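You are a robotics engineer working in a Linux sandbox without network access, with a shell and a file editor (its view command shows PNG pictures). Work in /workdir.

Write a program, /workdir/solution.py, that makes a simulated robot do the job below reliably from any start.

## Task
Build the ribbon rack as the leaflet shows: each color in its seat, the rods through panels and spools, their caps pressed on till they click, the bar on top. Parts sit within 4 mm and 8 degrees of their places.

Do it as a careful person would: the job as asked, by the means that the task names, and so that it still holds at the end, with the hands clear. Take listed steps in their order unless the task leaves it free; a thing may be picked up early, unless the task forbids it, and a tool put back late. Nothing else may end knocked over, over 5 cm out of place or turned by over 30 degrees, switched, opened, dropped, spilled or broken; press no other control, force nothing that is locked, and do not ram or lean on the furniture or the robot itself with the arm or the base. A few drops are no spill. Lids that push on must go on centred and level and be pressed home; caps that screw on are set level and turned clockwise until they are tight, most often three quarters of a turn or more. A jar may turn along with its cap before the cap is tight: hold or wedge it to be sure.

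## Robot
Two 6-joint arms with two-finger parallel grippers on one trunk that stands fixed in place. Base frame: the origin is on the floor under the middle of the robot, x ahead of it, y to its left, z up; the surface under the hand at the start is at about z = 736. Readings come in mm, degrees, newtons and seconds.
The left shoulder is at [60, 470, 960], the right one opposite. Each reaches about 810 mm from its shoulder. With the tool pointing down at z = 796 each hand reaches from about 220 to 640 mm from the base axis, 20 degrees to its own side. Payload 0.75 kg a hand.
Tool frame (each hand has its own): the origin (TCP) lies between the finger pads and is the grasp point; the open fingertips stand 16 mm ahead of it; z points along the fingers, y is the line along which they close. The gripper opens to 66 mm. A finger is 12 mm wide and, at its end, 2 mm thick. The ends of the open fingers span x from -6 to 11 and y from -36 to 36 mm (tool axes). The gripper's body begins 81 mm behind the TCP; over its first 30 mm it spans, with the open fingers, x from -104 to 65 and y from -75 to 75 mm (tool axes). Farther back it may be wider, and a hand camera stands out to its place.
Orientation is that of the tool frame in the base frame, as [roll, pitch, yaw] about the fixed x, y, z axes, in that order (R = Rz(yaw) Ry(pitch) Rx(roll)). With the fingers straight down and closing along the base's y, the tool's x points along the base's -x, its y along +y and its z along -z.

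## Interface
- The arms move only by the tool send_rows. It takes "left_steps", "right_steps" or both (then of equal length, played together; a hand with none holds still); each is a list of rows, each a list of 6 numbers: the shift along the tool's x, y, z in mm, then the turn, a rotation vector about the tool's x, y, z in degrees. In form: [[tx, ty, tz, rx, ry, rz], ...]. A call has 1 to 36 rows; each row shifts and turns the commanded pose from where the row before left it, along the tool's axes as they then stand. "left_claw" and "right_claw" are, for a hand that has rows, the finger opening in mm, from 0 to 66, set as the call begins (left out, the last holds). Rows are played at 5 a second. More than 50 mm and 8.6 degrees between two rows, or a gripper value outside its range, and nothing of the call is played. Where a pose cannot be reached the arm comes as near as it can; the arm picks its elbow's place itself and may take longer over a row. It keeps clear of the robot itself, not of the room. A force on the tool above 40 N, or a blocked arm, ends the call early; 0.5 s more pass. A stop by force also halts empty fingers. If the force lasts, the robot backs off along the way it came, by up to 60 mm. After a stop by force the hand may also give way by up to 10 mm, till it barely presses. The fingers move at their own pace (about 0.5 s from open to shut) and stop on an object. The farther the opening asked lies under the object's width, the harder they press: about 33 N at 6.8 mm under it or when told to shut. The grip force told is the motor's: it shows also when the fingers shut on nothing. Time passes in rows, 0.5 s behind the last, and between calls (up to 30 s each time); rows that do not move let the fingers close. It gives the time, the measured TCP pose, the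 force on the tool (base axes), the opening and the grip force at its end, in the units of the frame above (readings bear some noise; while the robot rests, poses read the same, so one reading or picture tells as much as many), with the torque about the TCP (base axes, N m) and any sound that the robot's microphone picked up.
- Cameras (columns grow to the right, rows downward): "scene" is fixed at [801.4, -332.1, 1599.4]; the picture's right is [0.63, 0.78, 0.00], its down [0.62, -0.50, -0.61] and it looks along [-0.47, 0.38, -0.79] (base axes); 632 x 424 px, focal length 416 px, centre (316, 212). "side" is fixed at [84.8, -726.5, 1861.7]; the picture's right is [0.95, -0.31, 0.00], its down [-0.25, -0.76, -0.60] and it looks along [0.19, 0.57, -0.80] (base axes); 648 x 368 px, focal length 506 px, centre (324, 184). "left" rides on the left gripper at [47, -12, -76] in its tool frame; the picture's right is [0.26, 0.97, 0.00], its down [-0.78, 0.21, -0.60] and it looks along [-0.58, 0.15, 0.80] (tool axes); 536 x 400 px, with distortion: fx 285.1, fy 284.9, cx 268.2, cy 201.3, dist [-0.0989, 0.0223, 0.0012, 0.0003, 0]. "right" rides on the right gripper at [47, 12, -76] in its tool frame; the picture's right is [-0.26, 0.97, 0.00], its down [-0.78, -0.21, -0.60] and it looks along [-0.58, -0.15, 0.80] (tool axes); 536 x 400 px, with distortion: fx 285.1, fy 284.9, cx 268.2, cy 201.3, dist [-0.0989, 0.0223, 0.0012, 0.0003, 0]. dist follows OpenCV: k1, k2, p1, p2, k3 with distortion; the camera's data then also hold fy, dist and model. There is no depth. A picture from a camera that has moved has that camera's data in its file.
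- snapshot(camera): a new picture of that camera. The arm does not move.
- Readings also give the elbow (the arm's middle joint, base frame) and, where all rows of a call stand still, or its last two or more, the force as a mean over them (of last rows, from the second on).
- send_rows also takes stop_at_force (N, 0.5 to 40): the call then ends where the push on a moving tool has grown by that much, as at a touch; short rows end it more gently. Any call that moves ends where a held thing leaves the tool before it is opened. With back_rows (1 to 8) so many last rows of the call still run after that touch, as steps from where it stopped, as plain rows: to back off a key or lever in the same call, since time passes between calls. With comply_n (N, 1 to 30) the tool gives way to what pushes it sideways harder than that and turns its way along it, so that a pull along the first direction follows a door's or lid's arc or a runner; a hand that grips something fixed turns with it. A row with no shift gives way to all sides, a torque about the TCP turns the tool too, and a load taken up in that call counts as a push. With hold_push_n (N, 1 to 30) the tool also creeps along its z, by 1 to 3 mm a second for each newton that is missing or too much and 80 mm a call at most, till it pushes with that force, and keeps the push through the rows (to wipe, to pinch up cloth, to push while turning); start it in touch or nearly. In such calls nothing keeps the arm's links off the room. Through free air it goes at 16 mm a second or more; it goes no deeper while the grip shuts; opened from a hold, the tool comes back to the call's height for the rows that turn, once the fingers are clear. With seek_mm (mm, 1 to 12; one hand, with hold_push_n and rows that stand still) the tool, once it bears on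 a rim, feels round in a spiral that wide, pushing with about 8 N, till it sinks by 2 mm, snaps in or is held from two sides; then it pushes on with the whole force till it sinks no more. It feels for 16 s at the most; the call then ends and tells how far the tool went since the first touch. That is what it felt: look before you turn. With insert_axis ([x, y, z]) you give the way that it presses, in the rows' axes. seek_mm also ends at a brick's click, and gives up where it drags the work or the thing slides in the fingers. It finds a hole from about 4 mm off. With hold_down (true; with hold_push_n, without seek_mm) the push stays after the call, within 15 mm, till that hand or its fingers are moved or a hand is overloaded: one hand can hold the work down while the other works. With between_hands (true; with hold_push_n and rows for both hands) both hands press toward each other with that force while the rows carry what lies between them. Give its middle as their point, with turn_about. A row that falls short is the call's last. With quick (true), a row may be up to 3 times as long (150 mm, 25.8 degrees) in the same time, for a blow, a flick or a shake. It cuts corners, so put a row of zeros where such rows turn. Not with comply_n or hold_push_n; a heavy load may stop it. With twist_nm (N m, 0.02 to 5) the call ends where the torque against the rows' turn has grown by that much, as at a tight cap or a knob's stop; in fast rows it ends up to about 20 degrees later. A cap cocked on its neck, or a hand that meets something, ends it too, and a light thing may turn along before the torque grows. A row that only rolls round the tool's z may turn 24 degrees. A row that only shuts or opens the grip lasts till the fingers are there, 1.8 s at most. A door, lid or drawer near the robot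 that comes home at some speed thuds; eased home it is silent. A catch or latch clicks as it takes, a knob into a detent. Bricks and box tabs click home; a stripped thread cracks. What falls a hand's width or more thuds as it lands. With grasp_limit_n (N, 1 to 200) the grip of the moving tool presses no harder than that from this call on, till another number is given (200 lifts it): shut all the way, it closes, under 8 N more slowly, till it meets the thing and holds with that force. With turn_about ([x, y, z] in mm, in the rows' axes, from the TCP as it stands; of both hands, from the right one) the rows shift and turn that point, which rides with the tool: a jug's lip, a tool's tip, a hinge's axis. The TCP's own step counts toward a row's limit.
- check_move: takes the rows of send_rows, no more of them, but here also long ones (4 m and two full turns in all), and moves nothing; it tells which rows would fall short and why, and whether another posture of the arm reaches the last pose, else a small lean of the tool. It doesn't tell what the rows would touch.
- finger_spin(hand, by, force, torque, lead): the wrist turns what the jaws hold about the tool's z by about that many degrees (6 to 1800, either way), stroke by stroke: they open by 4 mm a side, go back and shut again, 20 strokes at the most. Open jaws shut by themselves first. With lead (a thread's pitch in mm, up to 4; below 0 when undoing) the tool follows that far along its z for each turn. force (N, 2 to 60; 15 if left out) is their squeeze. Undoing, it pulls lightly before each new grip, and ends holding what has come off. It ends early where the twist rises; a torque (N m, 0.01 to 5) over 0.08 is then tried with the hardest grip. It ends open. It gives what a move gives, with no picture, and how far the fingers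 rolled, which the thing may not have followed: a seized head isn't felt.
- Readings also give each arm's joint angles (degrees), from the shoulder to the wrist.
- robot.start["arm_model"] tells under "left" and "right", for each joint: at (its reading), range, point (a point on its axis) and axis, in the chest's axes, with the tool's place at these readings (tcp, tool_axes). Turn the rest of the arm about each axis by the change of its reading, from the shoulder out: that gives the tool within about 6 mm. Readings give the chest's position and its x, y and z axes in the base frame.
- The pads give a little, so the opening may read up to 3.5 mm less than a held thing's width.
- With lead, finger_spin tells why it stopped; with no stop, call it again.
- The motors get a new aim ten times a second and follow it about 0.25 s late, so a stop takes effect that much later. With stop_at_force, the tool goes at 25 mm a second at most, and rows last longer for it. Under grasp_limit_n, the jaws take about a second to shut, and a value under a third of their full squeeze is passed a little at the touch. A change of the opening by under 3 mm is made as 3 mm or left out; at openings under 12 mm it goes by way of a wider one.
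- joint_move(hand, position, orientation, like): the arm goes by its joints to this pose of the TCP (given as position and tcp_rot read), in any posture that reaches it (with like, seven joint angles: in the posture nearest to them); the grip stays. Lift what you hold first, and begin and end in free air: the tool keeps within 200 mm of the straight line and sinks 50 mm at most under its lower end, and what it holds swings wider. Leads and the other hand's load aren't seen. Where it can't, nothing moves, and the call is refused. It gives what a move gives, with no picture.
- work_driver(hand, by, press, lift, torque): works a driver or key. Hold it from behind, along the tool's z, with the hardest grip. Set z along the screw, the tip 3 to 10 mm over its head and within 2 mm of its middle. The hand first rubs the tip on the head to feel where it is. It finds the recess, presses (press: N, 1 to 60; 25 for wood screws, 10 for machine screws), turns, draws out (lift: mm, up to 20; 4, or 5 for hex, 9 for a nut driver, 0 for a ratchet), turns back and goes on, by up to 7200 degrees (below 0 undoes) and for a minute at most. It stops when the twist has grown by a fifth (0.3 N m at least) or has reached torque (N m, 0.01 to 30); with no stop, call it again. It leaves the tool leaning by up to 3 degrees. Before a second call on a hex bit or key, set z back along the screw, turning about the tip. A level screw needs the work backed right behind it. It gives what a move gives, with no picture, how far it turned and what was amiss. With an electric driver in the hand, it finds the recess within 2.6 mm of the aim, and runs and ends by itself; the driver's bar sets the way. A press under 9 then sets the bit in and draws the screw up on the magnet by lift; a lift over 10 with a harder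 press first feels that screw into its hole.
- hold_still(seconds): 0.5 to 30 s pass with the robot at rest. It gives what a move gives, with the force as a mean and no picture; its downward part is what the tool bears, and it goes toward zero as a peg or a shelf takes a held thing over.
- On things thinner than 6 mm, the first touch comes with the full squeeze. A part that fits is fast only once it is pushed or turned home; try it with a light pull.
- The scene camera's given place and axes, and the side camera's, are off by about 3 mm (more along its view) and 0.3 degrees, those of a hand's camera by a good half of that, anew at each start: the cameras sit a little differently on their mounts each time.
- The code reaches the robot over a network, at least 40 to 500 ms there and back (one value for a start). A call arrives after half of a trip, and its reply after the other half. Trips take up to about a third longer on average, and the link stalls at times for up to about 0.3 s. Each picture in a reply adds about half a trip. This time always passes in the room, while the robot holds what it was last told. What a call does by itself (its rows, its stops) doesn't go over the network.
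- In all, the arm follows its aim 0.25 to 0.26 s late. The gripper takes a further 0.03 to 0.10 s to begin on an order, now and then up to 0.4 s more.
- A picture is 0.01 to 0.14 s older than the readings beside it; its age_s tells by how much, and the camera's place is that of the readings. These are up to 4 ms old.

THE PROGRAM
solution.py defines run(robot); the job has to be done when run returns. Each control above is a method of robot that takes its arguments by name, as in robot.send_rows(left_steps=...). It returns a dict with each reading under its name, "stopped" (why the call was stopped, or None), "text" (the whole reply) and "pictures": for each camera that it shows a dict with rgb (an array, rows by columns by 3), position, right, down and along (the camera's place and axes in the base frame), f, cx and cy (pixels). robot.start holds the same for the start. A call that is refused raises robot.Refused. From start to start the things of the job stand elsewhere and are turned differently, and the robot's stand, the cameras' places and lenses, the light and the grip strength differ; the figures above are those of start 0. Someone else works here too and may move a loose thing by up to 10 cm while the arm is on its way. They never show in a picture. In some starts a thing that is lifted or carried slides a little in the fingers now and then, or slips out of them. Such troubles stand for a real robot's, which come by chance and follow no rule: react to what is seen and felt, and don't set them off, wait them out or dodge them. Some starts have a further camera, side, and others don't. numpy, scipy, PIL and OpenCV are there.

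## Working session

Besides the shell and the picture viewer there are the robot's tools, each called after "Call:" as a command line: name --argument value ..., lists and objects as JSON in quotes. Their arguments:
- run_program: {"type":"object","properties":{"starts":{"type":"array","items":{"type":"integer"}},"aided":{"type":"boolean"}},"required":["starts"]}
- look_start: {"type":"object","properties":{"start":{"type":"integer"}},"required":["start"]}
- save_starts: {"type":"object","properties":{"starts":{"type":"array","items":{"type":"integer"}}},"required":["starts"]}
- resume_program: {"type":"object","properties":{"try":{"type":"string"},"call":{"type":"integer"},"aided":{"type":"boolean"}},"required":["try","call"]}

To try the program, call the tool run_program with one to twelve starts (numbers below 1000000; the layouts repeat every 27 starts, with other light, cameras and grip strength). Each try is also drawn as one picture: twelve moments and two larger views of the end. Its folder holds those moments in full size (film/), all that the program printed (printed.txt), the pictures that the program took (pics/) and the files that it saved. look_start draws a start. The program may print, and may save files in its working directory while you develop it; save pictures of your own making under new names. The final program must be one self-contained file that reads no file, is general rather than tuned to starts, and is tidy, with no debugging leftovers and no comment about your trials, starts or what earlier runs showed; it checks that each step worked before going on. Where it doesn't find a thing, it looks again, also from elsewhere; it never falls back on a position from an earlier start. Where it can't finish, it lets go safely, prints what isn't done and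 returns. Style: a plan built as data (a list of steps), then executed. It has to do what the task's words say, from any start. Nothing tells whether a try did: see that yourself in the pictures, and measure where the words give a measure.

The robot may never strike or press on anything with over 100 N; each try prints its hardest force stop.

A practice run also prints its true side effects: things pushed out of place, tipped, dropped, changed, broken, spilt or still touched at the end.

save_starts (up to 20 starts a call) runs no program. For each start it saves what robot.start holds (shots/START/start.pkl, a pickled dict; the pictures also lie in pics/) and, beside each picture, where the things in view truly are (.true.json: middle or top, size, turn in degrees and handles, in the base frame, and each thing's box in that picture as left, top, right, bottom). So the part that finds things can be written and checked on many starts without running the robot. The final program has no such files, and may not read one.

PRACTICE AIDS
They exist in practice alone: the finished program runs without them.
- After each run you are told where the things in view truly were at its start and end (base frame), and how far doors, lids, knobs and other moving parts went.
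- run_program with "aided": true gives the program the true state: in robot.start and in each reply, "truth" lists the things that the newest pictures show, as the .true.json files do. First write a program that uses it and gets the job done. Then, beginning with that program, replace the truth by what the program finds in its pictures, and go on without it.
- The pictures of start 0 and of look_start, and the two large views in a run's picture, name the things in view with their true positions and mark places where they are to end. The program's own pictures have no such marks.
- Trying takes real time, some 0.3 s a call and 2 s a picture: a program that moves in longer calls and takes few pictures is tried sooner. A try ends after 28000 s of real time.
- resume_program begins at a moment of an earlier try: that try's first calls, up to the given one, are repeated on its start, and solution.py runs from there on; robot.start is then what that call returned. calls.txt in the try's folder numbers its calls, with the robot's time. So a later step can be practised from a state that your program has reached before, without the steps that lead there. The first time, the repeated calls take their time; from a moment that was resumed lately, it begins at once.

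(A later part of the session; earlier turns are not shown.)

Call:
run_program --starts '[140,141,142,143,144,145,146,147,148,149,150,151]'

```text
start 140: the program ran to its end; ended at 1047 s after 504 calls; force stops 0; side effects: none; picture: runs/063_start140/film.png
truly, at the start (base frame, mm): oak rack base middle [462.0, 98.0, 765.0], turned -76.0 degrees; red ribbon spool middle [318.0, 116.0, 778.0], turned -170.0 degrees; orange ribbon spool middle [335.0, -140.0, 778.0], turned -169.0 degrees; yellow ribbon spool middle [300.0, 219.0, 778.0], turned -170.0 degrees; green ribbon spool middle [315.0, -38.0, 778.0], turned -169.0 degrees; blue ribbon spool middle [355.0, -242.0, 778.0], turned -169.0 degrees; purple ribbon spool middle [328.0, 65.0, 778.0], turned -170.0 degrees; pink ribbon spool middle [345.0, -191.0, 778.0], turned -169.0 degrees; teal ribbon spool middle [291.0, 270.0, 778.0], turned -170.0 degrees; brown ribbon spool middle [325.0, -89.0, 778.0], turned -169.0 degrees; black ribbon spool middle [309.0, 167.0, 778.0], turned -170.0 degrees; white end panel middle [491.0, -120.0, 801.0], turned -59.0 degrees; white end panel middle [517.0, -163.0, 801.0], turned -59.0 degrees; wooden rod middle [522.0, 369.0, 769.0], turned -163.0 degrees; wooden rod middle [572.0, 384.0, 769.0], turned -163.0 degrees; oak tie bar middle [589.0, 151.0, 758.0], turned -79.0 degrees
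truly, at the end (base frame, mm): oak rack base middle [462.0, 98.0, 765.0], turned -76.0 degrees; red ribbon spool middle [414.0, 140.0, 791.0], turned 14.0 degrees; orange ribbon spool middle [422.0, 115.0, 791.0], turned -166.0 degrees; yellow ribbon spool middle [428.0, 89.0, 790.0], turned 14.0 degrees; green ribbon spool middle [433.0, 64.0, 790.0], turned -166.0 degrees; blue ribbon spool middle [440.0, 38.0, 791.0], turned 14.0 degrees; purple ribbon spool middle [485.0, 158.0, 790.0], turned 14.0 degrees; pink ribbon spool middle [492.0, 132.0, 790.0], turned 14.0 degrees; teal ribbon spool middle [498.0, 107.0, 791.0], turned 14.0 degrees; brown ribbon spool middle [503.0, 81.0, 790.0], turned -166.0 degrees; black ribbon spool middle [510.0, 55.0, 791.0], turned 14.0 degrees; white end panel middle [444.0, 171.0, 801.0], turned -76.0 degrees; white end panel middle [481.0, 25.0, 801.0], turned -76.0 degrees; wooden rod middle [427.0, 93.0, 790.0], turned -166.0 degrees; wooden rod middle [496.0, 110.0, 790.0], turned -166.0 degrees; oak tie bar middle [462.0, 97.0, 838.0], turned -76.0 degrees
The rack is built.

start 141: the program ran to its end; ended at 946 s after 512 calls; force stops 0; side effects: none; picture: runs/063_start141/film.png
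truly, at the start (base frame, mm): oak rack base middle [468.0, 133.0, 746.0], turned -72.0 degrees; red ribbon spool middle [407.0, 344.0, 759.0], turned -180.0 degrees; orange ribbon spool middle [345.0, -43.0, 759.0], turned -170.0 degrees; yellow ribbon spool middle [407.0, 448.0, 759.0], turned -180.0 degrees; green ribbon spool middle [327.0, 59.0, 759.0], turned -170.0 degrees; blue ribbon spool middle [363.0, -146.0, 759.0], turned -170.0 degrees; purple ribbon spool middle [407.0, 292.0, 759.0], turned -180.0 degrees; pink ribbon spool middle [354.0, -94.0, 759.0], turned -170.0 degrees; teal ribbon spool middle [406.0, 500.0, 759.0], turned -180.0 degrees; brown ribbon spool middle [336.0, 8.0, 759.0], turned -170.0 degrees; black ribbon spool middle [407.0, 396.0, 759.0], turned -180.0 degrees; white end panel middle [565.0, -44.0, 783.0], turned -78.0 degrees; white end panel middle [576.0, -93.0, 783.0], turned -78.0 degrees; wooden rod middle [494.0, 402.0, 750.0], turned -165.0 degrees; wooden rod middle [544.0, 415.0, 750.0], turned -165.0 degrees; oak tie bar middle [596.0, 215.0, 739.0], turned -82.0 degrees
truly, at the end (base frame, mm): oak rack base middle [469.0, 134.0, 746.0], turned -72.0 degrees; red ribbon spool middle [418.0, 172.0, 772.0], turned -162.0 degrees; orange ribbon spool middle [427.0, 147.0, 772.0], turned -162.0 degrees; yellow ribbon spool middle [434.0, 123.0, 772.0], turned -162.0 degrees; green ribbon spool middle [443.0, 98.0, 772.0], turned 18.0 degrees; blue ribbon spool middle [450.0, 72.0, 772.0], turned 18.0 degrees; purple ribbon spool middle [486.0, 195.0, 772.0], turned -162.0 degrees; pink ribbon spool middle [494.0, 169.0, 772.0], turned -162.0 degrees; teal ribbon spool middle [503.0, 145.0, 772.0], turned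 18.0 degrees; brown ribbon spool middle [511.0, 121.0, 772.0], turned 18.0 degrees; black ribbon spool middle [519.0, 94.0, 772.0], turned 18.0 degrees; white end panel middle [445.0, 205.0, 783.0], turned 108.0 degrees; white end panel middle [492.0, 62.0, 783.0], turned -72.0 degrees; wooden rod middle [433.0, 126.0, 771.0], turned -162.0 degrees; wooden rod middle [501.0, 148.0, 771.0], turned -162.0 degrees; oak tie bar middle [468.0, 133.0, 819.0], turned -72.0 degrees
The rack is built.

start 142: the program ran to its end; ended at 907 s after 500 calls; force stops 0; side effects: none; picture: runs/063_start142/film.png
truly, at the start (base frame, mm): oak rack base middle [439.0, 207.0, 764.0], turned -86.0 degrees; red ribbon spool middle [318.0, 385.0, 777.0], turned -165.0 degrees; orange ribbon spool middle [330.0, -52.0, 777.0], turned -165.0 degrees; yellow ribbon spool middle [292.0, 486.0, 777.0], turned -165.0 degrees; green ribbon spool middle [303.0, 48.0, 777.0], turned -165.0 degrees; blue ribbon spool middle [356.0, -153.0, 777.0], turned -165.0 degrees; purple ribbon spool middle [331.0, 335.0, 777.0], turned -165.0 degrees; pink ribbon spool middle [343.0, -103.0, 777.0], turned -165.0 degrees; teal ribbon spool middle [278.0, 536.0, 777.0], turned -165.0 degrees; brown ribbon spool middle [316.0, -2.0, 777.0], turned -165.0 degrees; black ribbon spool middle [305.0, 436.0, 777.0], turned -165.0 degrees; white end panel middle [499.0, -4.0, 801.0], turned -87.0 degrees; white end panel middle [502.0, -54.0, 801.0], turned -87.0 degrees; wooden rod middle [494.0, 465.0, 768.0], turned -162.0 degrees; wooden rod middle [543.0, 481.0, 768.0], turned -162.0 degrees; oak tie bar middle [619.0, 178.0, 757.0], turned -67.0 degrees
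truly, at the end (base frame, mm): oak rack base middle [439.0, 207.0, 764.0], turned -86.0 degrees; red ribbon spool middle [398.0, 256.0, 790.0], turned 4.0 degrees; orange ribbon spool middle [402.0, 230.0, 790.0], turned 4.0 degrees; yellow ribbon spool middle [402.0, 204.0, 790.0], turned 4.0 degrees; green ribbon spool middle [404.0, 178.0, 790.0], turned -176.0 degrees; blue ribbon spool middle [407.0, 152.0, 790.0], turned 4.0 degrees; purple ribbon spool middle [470.0, 262.0, 790.0], turned -176.0 degrees; pink ribbon spool middle [472.0, 236.0, 790.0], turned -176.0 degrees; teal ribbon spool middle [475.0, 210.0, 790.0], turned -176.0 degrees; brown ribbon spool middle [476.0, 184.0, 790.0], turned -176.0 degrees; black ribbon spool middle [479.0, 158.0, 790.0], turned 4.0 degrees; white end panel middle [433.0, 281.0, 801.0], turned 94.0 degrees; white end panel middle [444.0, 131.0, 801.0], turned -86.0 degrees; wooden rod middle [401.0, 207.0, 789.0], turned -176.0 degrees; wooden rod middle [473.0, 213.0, 789.0], turned -176.0 degrees; oak tie bar middle [438.0, 206.0, 837.0], turned -86.0 degrees
The rack is built.

start 143: the program ran to its end; ended at 1100 s after 567 calls; force stops 0; side effects: none; picture: runs/063_start143/film.png
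truly, at the start (base frame, mm): oak rack base middle [427.0, 153.0, 762.0], turned -80.0 degrees; red ribbon spool middle [284.0, 170.0, 775.0], turned -180.0 degrees; orange ribbon spool middle [308.0, -207.0, 775.0], turned -170.0 degrees; yellow ribbon spool middle [283.0, 274.0, 775.0], turned -180.0 degrees; green ribbon spool middle [291.0, -104.0, 775.0], turned -170.0 degrees; blue ribbon spool middle [325.0, -309.0, 775.0], turned -170.0 degrees; purple ribbon spool middle [284.0, 118.0, 775.0], turned -180.0 degrees; pink ribbon spool middle [317.0, -258.0, 775.0], turned -170.0 degrees; teal ribbon spool middle [283.0, 326.0, 775.0], turned -180.0 degrees; brown ribbon spool middle [300.0, -155.0, 775.0], turned -170.0 degrees; black ribbon spool middle [283.0, 222.0, 775.0], turned -180.0 degrees; white end panel middle [452.0, -77.0, 798.0], turned -80.0 degrees; white end panel middle [461.0, -126.0, 798.0], turned -80.0 degrees; wooden rod middle [517.0, 337.0, 766.0], turned -174.0 degrees; wooden rod middle [568.0, 342.0, 766.0], turned -174.0 degrees; oak tie bar middle [590.0, -48.0, 755.0], turned 97.0 degrees
truly, at the end (base frame, mm): oak rack base middle [428.0, 153.0, 762.0], turned -81.0 degrees; red ribbon spool middle [383.0, 199.0, 787.0], turned -171.0 degrees; orange ribbon spool middle [388.0, 173.0, 788.0], turned -171.0 degrees; yellow ribbon spool middle [392.0, 147.0, 788.0], turned 9.0 degrees; green ribbon spool middle [397.0, 121.0, 787.0], turned 9.0 degrees; blue ribbon spool middle [400.0, 95.0, 787.0], turned 9.0 degrees; purple ribbon spool middle [455.0, 210.0, 788.0], turned 9.0 degrees; pink ribbon spool middle [460.0, 185.0, 787.0], turned 9.0 degrees; teal ribbon spool middle [464.0, 158.0, 787.0], turned 9.0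 degrees; brown ribbon spool middle [468.0, 133.0, 787.0], turned 9.0 degrees; black ribbon spool middle [472.0, 107.0, 788.0], turned -171.0 degrees; white end panel middle [416.0, 227.0, 798.0], turned -81.0 degrees; white end panel middle [441.0, 78.0, 798.0], turned -81.0 degrees; wooden rod middle [393.0, 151.0, 786.0], turned -171.0 degrees; wooden rod middle [464.0, 163.0, 786.0], turned -171.0 degrees; oak tie bar middle [428.0, 152.0, 835.0], turned 99.0 degrees
The rack is built.

start 144: the program ran to its end; ended at 1045 s after 527 calls; force stops 0; side effects: none; picture: runs/063_start144/film.png
truly, at the start (base frame, mm): oak rack base middle [464.0, 89.0, 755.0], turned -80.0 degrees; red ribbon spool middle [285.0, 232.0, 768.0], turned -176.0 degrees; orange ribbon spool middle [386.0, -181.0, 768.0], turned -168.0 degrees; yellow ribbon spool middle [277.0, 336.0, 768.0], turned -176.0 degrees; green ribbon spool middle [365.0, -79.0, 768.0], turned -168.0 degrees; blue ribbon spool middle [406.0, -282.0, 768.0], turned -168.0 degrees; purple ribbon spool middle [289.0, 180.0, 768.0], turned -176.0 degrees; pink ribbon spool middle [396.0, -232.0, 768.0], turned -168.0 degrees; teal ribbon spool middle [273.0, 388.0, 768.0], turned -176.0 degrees; brown ribbon spool middle [375.0, -130.0, 768.0], turned -168.0 degrees; black ribbon spool middle [281.0, 284.0, 768.0], turned -176.0 degrees; white end panel middle [502.0, -165.0, 791.0], turned -47.0 degrees; white end panel middle [537.0, -201.0, 791.0], turned -47.0 degrees; wooden rod middle [458.0, 353.0, 759.0], turned 152.0 degrees; wooden rod middle [504.0, 329.0, 759.0], turned 152.0 degrees; oak tie bar middle [613.0, 45.0, 748.0], turned 94.0 degrees
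truly, at the end (base frame, mm): oak rack base middle [464.0, 89.0, 755.0], turned -80.0 degrees; red ribbon spool middle [420.0, 134.0, 780.0], turned 10.0 degrees; orange ribbon spool middle [425.0, 109.0, 780.0], turned 10.0 degrees; yellow ribbon spool middle [429.0, 83.0, 780.0], turned 10.0 degrees; green ribbon spool middle [433.0, 56.0, 780.0], turned 10.0 degrees; blue ribbon spool middle [437.0, 30.0, 780.0], turned 10.0 degrees; purple ribbon spool middle [491.0, 147.0, 780.0], turned 10.0 degrees; pink ribbon spool middle [496.0, 120.0, 780.0], turned 10.0 degrees; teal ribbon spool middle [499.0, 94.0, 780.0], turned -170.0 degrees; brown ribbon spool middle [505.0, 69.0, 780.0], turned 10.0 degrees; black ribbon spool middle [509.0, 43.0, 780.0], turned 10.0 degrees; white end panel middle [451.0, 163.0, 791.0], turned -80.0 degrees; white end panel middle [477.0, 14.0, 791.0], turned -80.0 degrees; wooden rod middle [499.0, 98.0, 779.0], turned -171.0 degrees; wooden rod middle [428.0, 87.0, 779.0], turned -171.0 degrees; oak tie bar middle [464.0, 88.0, 828.0], turned 100.0 degrees
The rack is built.

start 145: the program ran to its end; ended at 926 s after 500 calls; force stops 0; side effects: none; picture: runs/063_start145/film.png
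truly, at the start (base frame, mm): oak rack base middle [448.0, 37.0, 759.0], turned -85.0 degrees; red ribbon spool middle [324.0, 85.0, 772.0], turned -172.0 degrees; orange ribbon spool middle [378.0, -220.0, 772.0], turned -166.0 degrees; yellow ribbon spool middle [311.0, 188.0, 772.0], turned -172.0 degrees; green ribbon spool middle [353.0, -119.0, 772.0], turned -166.0 degrees; blue ribbon spool middle [403.0, -321.0, 772.0], turned -166.0 degrees; purple ribbon spool middle [331.0, 33.0, 772.0], turned -172.0 degrees; pink ribbon spool middle [390.0, -271.0, 772.0], turned -166.0 degrees; teal ribbon spool middle [304.0, 240.0, 772.0], turned -172.0 degrees; brown ribbon spool middle [365.0, -170.0, 772.0], turned -166.0 degrees; black ribbon spool middle [318.0, 136.0, 772.0], turned -172.0 degrees; white end panel middle [524.0, -220.0, 796.0], turned -80.0 degrees; white end panel middle [533.0, -269.0, 796.0], turned -80.0 degrees; wooden rod middle [473.0, 269.0, 763.0], turned -156.0 degrees; wooden rod middle [521.0, 289.0, 763.0], turned -156.0 degrees; oak tie bar middle [637.0, 30.0, 752.0], turned 93.0 degrees
truly, at the end (base frame, mm): oak rack base middle [448.0, 35.0, 759.0], turned -86.0 degrees; red ribbon spool middle [409.0, 84.0, 784.0], turned -176.0 degrees; orange ribbon spool middle [409.0, 59.0, 785.0], turned 4.0 degrees; yellow ribbon spool middle [412.0, 32.0, 785.0], turned -177.0 degrees; green ribbon spool middle [413.0, 6.0, 784.0], turned -176.0 degrees; blue ribbon spool middle [416.0, -20.0, 784.0], turned -176.0 degrees; purple ribbon spool middle [481.0, 90.0, 785.0], turned 4.0 degrees; pink ribbon spool middle [481.0, 63.0, 785.0], turned 4.0 degrees; teal ribbon spool middle [483.0, 38.0, 785.0], turned 4.0 degrees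; brown ribbon spool middle [485.0, 12.0, 784.0], turned 4.0 degrees; black ribbon spool middle [487.0, -15.0, 785.0], turned 4.0 degrees; white end panel middle [443.0, 110.0, 796.0], turned -86.0 degrees; white end panel middle [453.0, -41.0, 796.0], turned -86.0 degrees; wooden rod middle [412.0, 36.0, 784.0], turned -176.0 degrees; wooden rod middle [484.0, 41.0, 784.0], turned -176.0 degrees; oak tie bar middle [448.0, 34.0, 832.0], turned 94.0 degrees
The rack is built.

start 146: the program ran to its end; ended at 959 s after 532 calls; force stops 0; side effects: none; picture: runs/063_start146/film.png
truly, at the start (base frame, mm): oak rack base middle [506.0, 61.0, 754.0], turned -83.0 degrees; red ribbon spool middle [340.0, 262.0, 767.0], turned -160.0 degrees; orange ribbon spool middle [366.0, -141.0, 767.0], turned -177.0 degrees; yellow ribbon spool middle [305.0, 360.0, 767.0], turned -160.0 degrees; green ribbon spool middle [360.0, -37.0, 767.0], turned -177.0 degrees; blue ribbon spool middle [371.0, -245.0, 767.0], turned -177.0 degrees; purple ribbon spool middle [358.0, 213.0, 767.0], turned -160.0 degrees; pink ribbon spool middle [368.0, -193.0, 767.0], turned -177.0 degrees; teal ribbon spool middle [287.0, 409.0, 767.0], turned -160.0 degrees; brown ribbon spool middle [363.0, -89.0, 767.0], turned -177.0 degrees; black ribbon spool middle [323.0, 311.0, 767.0], turned -160.0 degrees; white end panel middle [497.0, -121.0, 790.0], turned -65.0 degrees; white end panel middle [518.0, -167.0, 790.0], turned -65.0 degrees; wooden rod middle [509.0, 300.0, 758.0], turned -153.0 degrees; wooden rod middle [555.0, 323.0, 758.0], turned -153.0 degrees; oak tie bar middle [651.0, 129.0, 747.0], turned -70.0 degrees
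truly, at the end (base frame, mm): oak rack base middle [506.0, 61.0, 754.0], turned -83.0 degrees; red ribbon spool middle [464.0, 108.0, 779.0], turned 7.0 degrees; orange ribbon spool middle [466.0, 82.0, 779.0], turned -173.0 degrees; yellow ribbon spool middle [470.0, 56.0, 779.0], turned 7.0 degrees; green ribbon spool middle [473.0, 30.0, 779.0], turned -172.0 degrees; blue ribbon spool middle [476.0, 4.0, 779.0], turned 7.0 degrees; purple ribbon spool middle [536.0, 118.0, 780.0], turned 7.0 degrees; pink ribbon spool middle [539.0, 92.0, 779.0], turned 7.0 degrees; teal ribbon spool middle [542.0, 65.0, 780.0], turned 7.0 degrees; brown ribbon spool middle [544.0, 39.0, 780.0], turned -173.0 degrees; black ribbon spool middle [549.0, 14.0, 779.0], turned 7.0 degrees; white end panel middle [496.0, 135.0, 790.0], turned -83.0 degrees; white end panel middle [515.0, -15.0, 790.0], turned -83.0 degrees; wooden rod middle [469.0, 60.0, 778.0], turned -173.0 degrees; wooden rod middle [541.0, 69.0, 778.0], turned -173.0 degrees; oak tie bar middle [506.0, 61.0, 827.0], turned -83.0 degrees
The rack is built.

start 147: the program ran to its end; ended at 876 s after 468 calls; force stops 0; side effects: none; picture: runs/063_start147/film.png
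truly, at the start (base frame, mm): oak rack base middle [473.0, -7.0, 766.0], turned 92.0 degrees; red ribbon spool middle [295.0, 174.0, 779.0], turned -163.0 degrees; orange ribbon spool middle [364.0, -268.0, 779.0], turned -165.0 degrees; yellow ribbon spool middle [265.0, 274.0, 779.0], turned -163.0 degrees; green ribbon spool middle [336.0, -168.0, 779.0], turned -165.0 degrees; blue ribbon spool middle [391.0, -369.0, 779.0], turned -165.0 degrees; purple ribbon spool middle [310.0, 125.0, 779.0], turned -163.0 degrees; pink ribbon spool middle [377.0, -318.0, 779.0], turned -165.0 degrees; teal ribbon spool middle [250.0, 324.0, 779.0], turned -163.0 degrees; brown ribbon spool middle [350.0, -218.0, 779.0], turned -165.0 degrees; black ribbon spool middle [280.0, 224.0, 779.0], turned -163.0 degrees; white end panel middle [527.0, -165.0, 802.0], turned -86.0 degrees; white end panel middle [530.0, -214.0, 802.0], turned -86.0 degrees; wooden rod middle [462.0, 281.0, 770.0], turned -136.0 degrees; wooden rod middle [499.0, 317.0, 770.0], turned -136.0 degrees; oak tie bar middle [614.0, -50.0, 759.0], turned 94.0 degrees
truly, at the end (base frame, mm): oak rack base middle [473.0, -7.0, 766.0], turned 92.0 degrees; red ribbon spool middle [436.0, 44.0, 791.0], turned 2.0 degrees; orange ribbon spool middle [437.0, 17.0, 791.0], turned 2.0 degrees; yellow ribbon spool middle [437.0, -9.0, 791.0], turned 2.0 degrees; green ribbon spool middle [439.0, -35.0, 791.0], turned 2.0 degrees; blue ribbon spool middle [440.0, -62.0, 791.0], turned 2.0 degrees; purple ribbon spool middle [508.0, 47.0, 791.0], turned 2.0 degrees; pink ribbon spool middle [508.0, 21.0, 791.0], turned 2.0 degrees; teal ribbon spool middle [509.0, -6.0, 791.0], turned 2.0 degrees; brown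 ribbon spool middle [509.0, -32.0, 791.0], turned 2.0 degrees; black ribbon spool middle [511.0, -58.0, 791.0], turned 2.0 degrees; white end panel middle [470.0, 68.0, 802.0], turned -87.0 degrees; white end panel middle [477.0, -83.0, 802.0], turned -87.0 degrees; wooden rod middle [438.0, -5.0, 790.0], turned 3.0 degrees; wooden rod middle [509.0, -1.0, 790.0], turned 2.0 degrees; oak tie bar middle [474.0, -8.0, 839.0], turned 92.0 degrees
The rack is built.

start 148: the program ran to its end; ended at 1062 s after 492 calls; force stops 0; side effects: none; picture: runs/063_start148/film.png
truly, at the start (base frame, mm): oak rack base middle [467.0, 44.0, 762.0], turned 109.0 degrees; red ribbon spool middle [295.0, 217.0, 775.0], turned -178.0 degrees; orange ribbon spool middle [311.0, -230.0, 775.0], turned -169.0 degrees; yellow ribbon spool middle [291.0, 320.0, 775.0], turned -178.0 degrees; green ribbon spool middle [291.0, -128.0, 775.0], turned -169.0 degrees; blue ribbon spool middle [331.0, -332.0, 775.0], turned -169.0 degrees; purple ribbon spool middle [297.0, 165.0, 775.0], turned -178.0 degrees; pink ribbon spool middle [321.0, -281.0, 775.0], turned -169.0 degrees; teal ribbon spool middle [289.0, 372.0, 775.0], turned -178.0 degrees; brown ribbon spool middle [301.0, -179.0, 775.0], turned -169.0 degrees; black ribbon spool middle [293.0, 268.0, 775.0], turned -178.0 degrees; white end panel middle [470.0, -183.0, 798.0], turned -97.0 degrees; white end panel middle [464.0, -233.0, 798.0], turned -97.0 degrees; wooden rod middle [483.0, 328.0, 766.0], turned 161.0 degrees; wooden rod middle [532.0, 311.0, 766.0], turned 161.0 degrees; oak tie bar middle [602.0, 96.0, 755.0], turned -84.0 degrees
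truly, at the end (base frame, mm): oak rack base middle [467.0, 44.0, 762.0], turned 109.0 degrees; red ribbon spool middle [417.0, 82.0, 788.0], turned 19.0 degrees; orange ribbon spool middle [426.0, 57.0, 788.0], turned 19.0 degrees; yellow ribbon spool middle [434.0, 33.0, 788.0], turned 19.0 degrees; green ribbon spool middle [441.0, 7.0, 787.0], turned 19.0 degrees; blue ribbon spool middle [450.0, -18.0, 788.0], turned 19.0 degrees; purple ribbon spool middle [485.0, 105.0, 788.0], turned 19.0 degrees; pink ribbon spool middle [492.0, 80.0, 787.0], turned 19.0 degrees; teal ribbon spool middle [502.0, 56.0, 787.0], turned 19.0 degrees; brown ribbon spool middle [509.0, 31.0, 788.0], turned 19.0 degrees; black ribbon spool middle [518.0, 5.0, 788.0], turned 19.0 degrees; white end panel middle [443.0, 115.0, 798.0], turned -71.0 degrees; white end panel middle [491.0, -28.0, 798.0], turned -71.0 degrees; wooden rod middle [499.0, 59.0, 787.0], turned -162.0 degrees; wooden rod middle [432.0, 36.0, 787.0], turned -162.0 degrees; oak tie bar middle [467.0, 43.0, 835.0], turned -72.0 degrees
The rack is built.

start 149: the program ran to its end; ended at 907 s after 504 calls; force stops 0; side effects: none; picture: runs/063_start149/film.png
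truly, at the start (base frame, mm): oak rack base middle [452.0, 120.0, 756.0], turned -86.0 degrees; red ribbon spool middle [320.0, 297.0, 769.0], turned -175.0 degrees; orange ribbon spool middle [306.0, -17.0, 769.0], turned -163.0 degrees; yellow ribbon spool middle [312.0, 400.0, 769.0], turned -175.0 degrees; green ribbon spool middle [276.0, 83.0, 769.0], turned -163.0 degrees; blue ribbon spool middle [335.0, -117.0, 769.0], turned -163.0 degrees; purple ribbon spool middle [325.0, 245.0, 769.0], turned -175.0 degrees; pink ribbon spool middle [320.0, -67.0, 769.0], turned -163.0 degrees; teal ribbon spool middle [308.0, 452.0, 769.0], turned -175.0 degrees; brown ribbon spool middle [291.0, 33.0, 769.0], turned -163.0 degrees; black ribbon spool middle [316.0, 348.0, 769.0], turned -175.0 degrees; white end panel middle [515.0, -84.0, 792.0], turned -57.0 degrees; white end panel middle [542.0, -126.0, 792.0], turned -57.0 degrees; wooden rod middle [441.0, 350.0, 760.0], turned -151.0 degrees; wooden rod middle [486.0, 375.0, 760.0], turned -151.0 degrees; oak tie bar middle [576.0, 144.0, 749.0], turned -77.0 degrees
truly, at the end (base frame, mm): oak rack base middle [452.0, 121.0, 756.0], turned -86.0 degrees; red ribbon spool middle [412.0, 170.0, 781.0], turned -176.0 degrees; orange ribbon spool middle [415.0, 144.0, 781.0], turned 4.0 degrees; yellow ribbon spool middle [417.0, 119.0, 781.0], turned 4.0 degrees; green ribbon spool middle [417.0, 92.0, 781.0], turned -176.0 degrees; blue ribbon spool middle [419.0, 66.0, 781.0], turned 4.0 degrees; purple ribbon spool middle [484.0, 176.0, 781.0], turned -176.0 degrees; pink ribbon spool middle [486.0, 150.0, 781.0], turned 4.0 degrees; teal ribbon spool middle [487.0, 124.0, 781.0], turned 4.0 degrees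; brown ribbon spool middle [491.0, 98.0, 781.0], turned 4.0 degrees; black ribbon spool middle [491.0, 71.0, 781.0], turned 4.0 degrees; white end panel middle [447.0, 195.0, 792.0], turned -86.0 degrees; white end panel middle [457.0, 45.0, 792.0], turned -86.0 degrees; wooden rod middle [416.0, 122.0, 780.0], turned -176.0 degrees; wooden rod middle [489.0, 127.0, 780.0], turned -176.0 degrees; oak tie bar middle [453.0, 120.0, 829.0], turned -86.0 degrees
The rack is built.

start 150: the program ran to its end; ended at 864 s after 470 calls; force stops 0; side effects: none; picture: runs/063_start150/film.png
truly, at the start (base frame, mm): oak rack base middle [470.0, 35.0, 749.0], turned -90.0 degrees; red ribbon spool middle [272.0, 145.0, 762.0], turned -169.0 degrees; orange ribbon spool middle [339.0, -134.0, 762.0], turned -173.0 degrees; yellow ribbon spool middle [253.0, 247.0, 762.0], turned -169.0 degrees; green ribbon spool middle [327.0, -30.0, 762.0], turned -173.0 degrees; blue ribbon spool middle [351.0, -237.0, 762.0], turned -173.0 degrees; purple ribbon spool middle [282.0, 93.0, 762.0], turned -169.0 degrees; pink ribbon spool middle [345.0, -185.0, 762.0], turned -173.0 degrees; teal ribbon spool middle [243.0, 298.0, 762.0], turned -169.0 degrees; brown ribbon spool middle [333.0, -82.0, 762.0], turned -173.0 degrees; black ribbon spool middle [262.0, 196.0, 762.0], turned -169.0 degrees; white end panel middle [535.0, -152.0, 785.0], turned -84.0 degrees; white end panel middle [540.0, -201.0, 785.0], turned -84.0 degrees; wooden rod middle [437.0, 283.0, 753.0], turned -163.0 degrees; wooden rod middle [487.0, 298.0, 753.0], turned -163.0 degrees; oak tie bar middle [364.0, 308.0, 742.0], turned 102.0 degrees
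truly, at the end (base frame, mm): oak rack base middle [470.0, 35.0, 749.0], turned -90.0 degrees; red ribbon spool middle [435.0, 87.0, 774.0], turned 0.0 degrees; orange ribbon spool middle [434.0, 61.0, 774.0], turned 0.0 degrees; yellow ribbon spool middle [434.0, 35.0, 774.0], turned 0.0 degrees; green ribbon spool middle [435.0, 8.0, 774.0], turned 0.0 degrees; blue ribbon spool middle [435.0, -18.0, 774.0], turned 0.0 degrees; purple ribbon spool middle [507.0, 87.0, 774.0], turned 0.0 degrees; pink ribbon spool middle [506.0, 61.0, 774.0], turned 0.0 degrees; teal ribbon spool middle [506.0, 35.0, 774.0], turned -180.0 degrees; brown ribbon spool middle [507.0, 8.0, 774.0], turned 0.0 degrees; black ribbon spool middle [506.0, -18.0, 774.0], turned 0.0 degrees; white end panel middle [470.0, 110.0, 785.0], turned -90.0 degrees; white end panel middle [470.0, -41.0, 785.0], turned -90.0 degrees; wooden rod middle [435.0, 39.0, 773.0], turned 180.0 degrees; wooden rod middle [506.0, 39.0, 773.0], turned 179.0 degrees; oak tie bar middle [470.0, 35.0, 822.0], turned 90.0 degrees
The rack is built.

start 151: the program ran to its end; ended at 1150 s after 598 calls; force stops 0; side effects: none; picture: runs/063_start151/film.png
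truly, at the start (base frame, mm): oak rack base middle [465.0, 114.0, 762.0], turned 13.0 degrees; red ribbon spool middle [267.0, 233.0, 775.0], turned -169.0 degrees; orange ribbon spool middle [357.0, -115.0, 775.0], turned -157.0 degrees; yellow ribbon spool middle [247.0, 335.0, 775.0], turned -169.0 degrees; green ribbon spool middle [316.0, -19.0, 775.0], turned -157.0 degrees; blue ribbon spool middle [397.0, -210.0, 775.0], turned -157.0 degrees; purple ribbon spool middle [277.0, 182.0, 775.0], turned -169.0 degrees; pink ribbon spool middle [377.0, -162.0, 775.0], turned -157.0 degrees; teal ribbon spool middle [237.0, 386.0, 775.0], turned -169.0 degrees; brown ribbon spool middle [336.0, -67.0, 775.0], turned -157.0 degrees; black ribbon spool middle [257.0, 284.0, 775.0], turned -169.0 degrees; white end panel middle [510.0, -129.0, 799.0], turned -58.0 degrees; white end panel middle [537.0, -171.0, 799.0], turned -58.0 degrees; wooden rod middle [471.0, 374.0, 766.0], turned -167.0 degrees; wooden rod middle [522.0, 386.0, 766.0], turned -167.0 degrees; oak tie bar middle [592.0, 156.0, 755.0], turned -78.0 degrees
truly, at the end (base frame, mm): oak rack base middle [416.0, 102.0, 762.0], turned -99.0 degrees; red ribbon spool middle [390.0, 159.0, 788.0], turned -9.0 degrees; orange ribbon spool middle [384.0, 133.0, 788.0], turned 171.0 degrees; yellow ribbon spool middle [380.0, 107.0, 788.0], turned -9.0 degrees; green ribbon spool middle [377.0, 81.0, 788.0], turned -9.0 degrees; blue ribbon spool middle [373.0, 55.0, 788.0], turned -9.0 degrees; purple ribbon spool middle [460.0, 148.0, 787.0], turned 171.0 degrees; pink ribbon spool middle [457.0, 122.0, 787.0], turned 171.0 degrees; teal ribbon spool middle [452.0, 95.0, 788.0], turned -9.0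 degrees; brown ribbon spool middle [448.0, 70.0, 787.0], turned 172.0 degrees; black ribbon spool middle [444.0, 44.0, 787.0], turned -9.0 degrees; white end panel middle [429.0, 176.0, 799.0], turned -99.0 degrees; white end panel middle [404.0, 27.0, 799.0], turned -99.0 degrees; wooden rod middle [382.0, 111.0, 787.0], turned 171.0 degrees; wooden rod middle [453.0, 99.0, 787.0], turned 170.0 degrees; oak tie bar middle [416.0, 101.0, 835.0], turned -100.0 degrees
Trouble with the first panel: the first panel has slid in the fingers
Trouble with the second panel: a move was cut short: stopped in row 12 (right hand): the held thing left the tool; the commanded pose is now the measured one
The rack is built.
```

```bash
cd /workdir; ls runs/063_start140 runs/063_start140/film; for s in $(seq 140 151); do echo -n "$s: clicks "; grep -ci "click" runs/063_start$s/calls.txt; done; grep -i click runs/063_start140/calls.txt | cut -c1-300; tail -3 runs/063_start140/calls.txt | cut -c1-300
```

```text
runs/063_start140:
calls.txt
film
film.png
pics
printed.txt
solution.py

runs/063_start140/film:
00_0s.png
01_56s.png
02_88s.png
03_132s.png
04_189s.png
05_265s.png
06_329s.png
07_458s.png
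08_629s.png
09_821s.png
10_912s.png
11_1047s.png
140: clicks 0
141: clicks 0
142: clicks 0
143: clicks 0
144: clicks 0
145: clicks 0
146: clicks 0
147: clicks 0
148: clicks 0
149: clicks 0
150: clicks 0
151: clicks 0
502 1037.0 s snapshot
503 1041.6 s send_rows
504 1046.7 s send_rows
```

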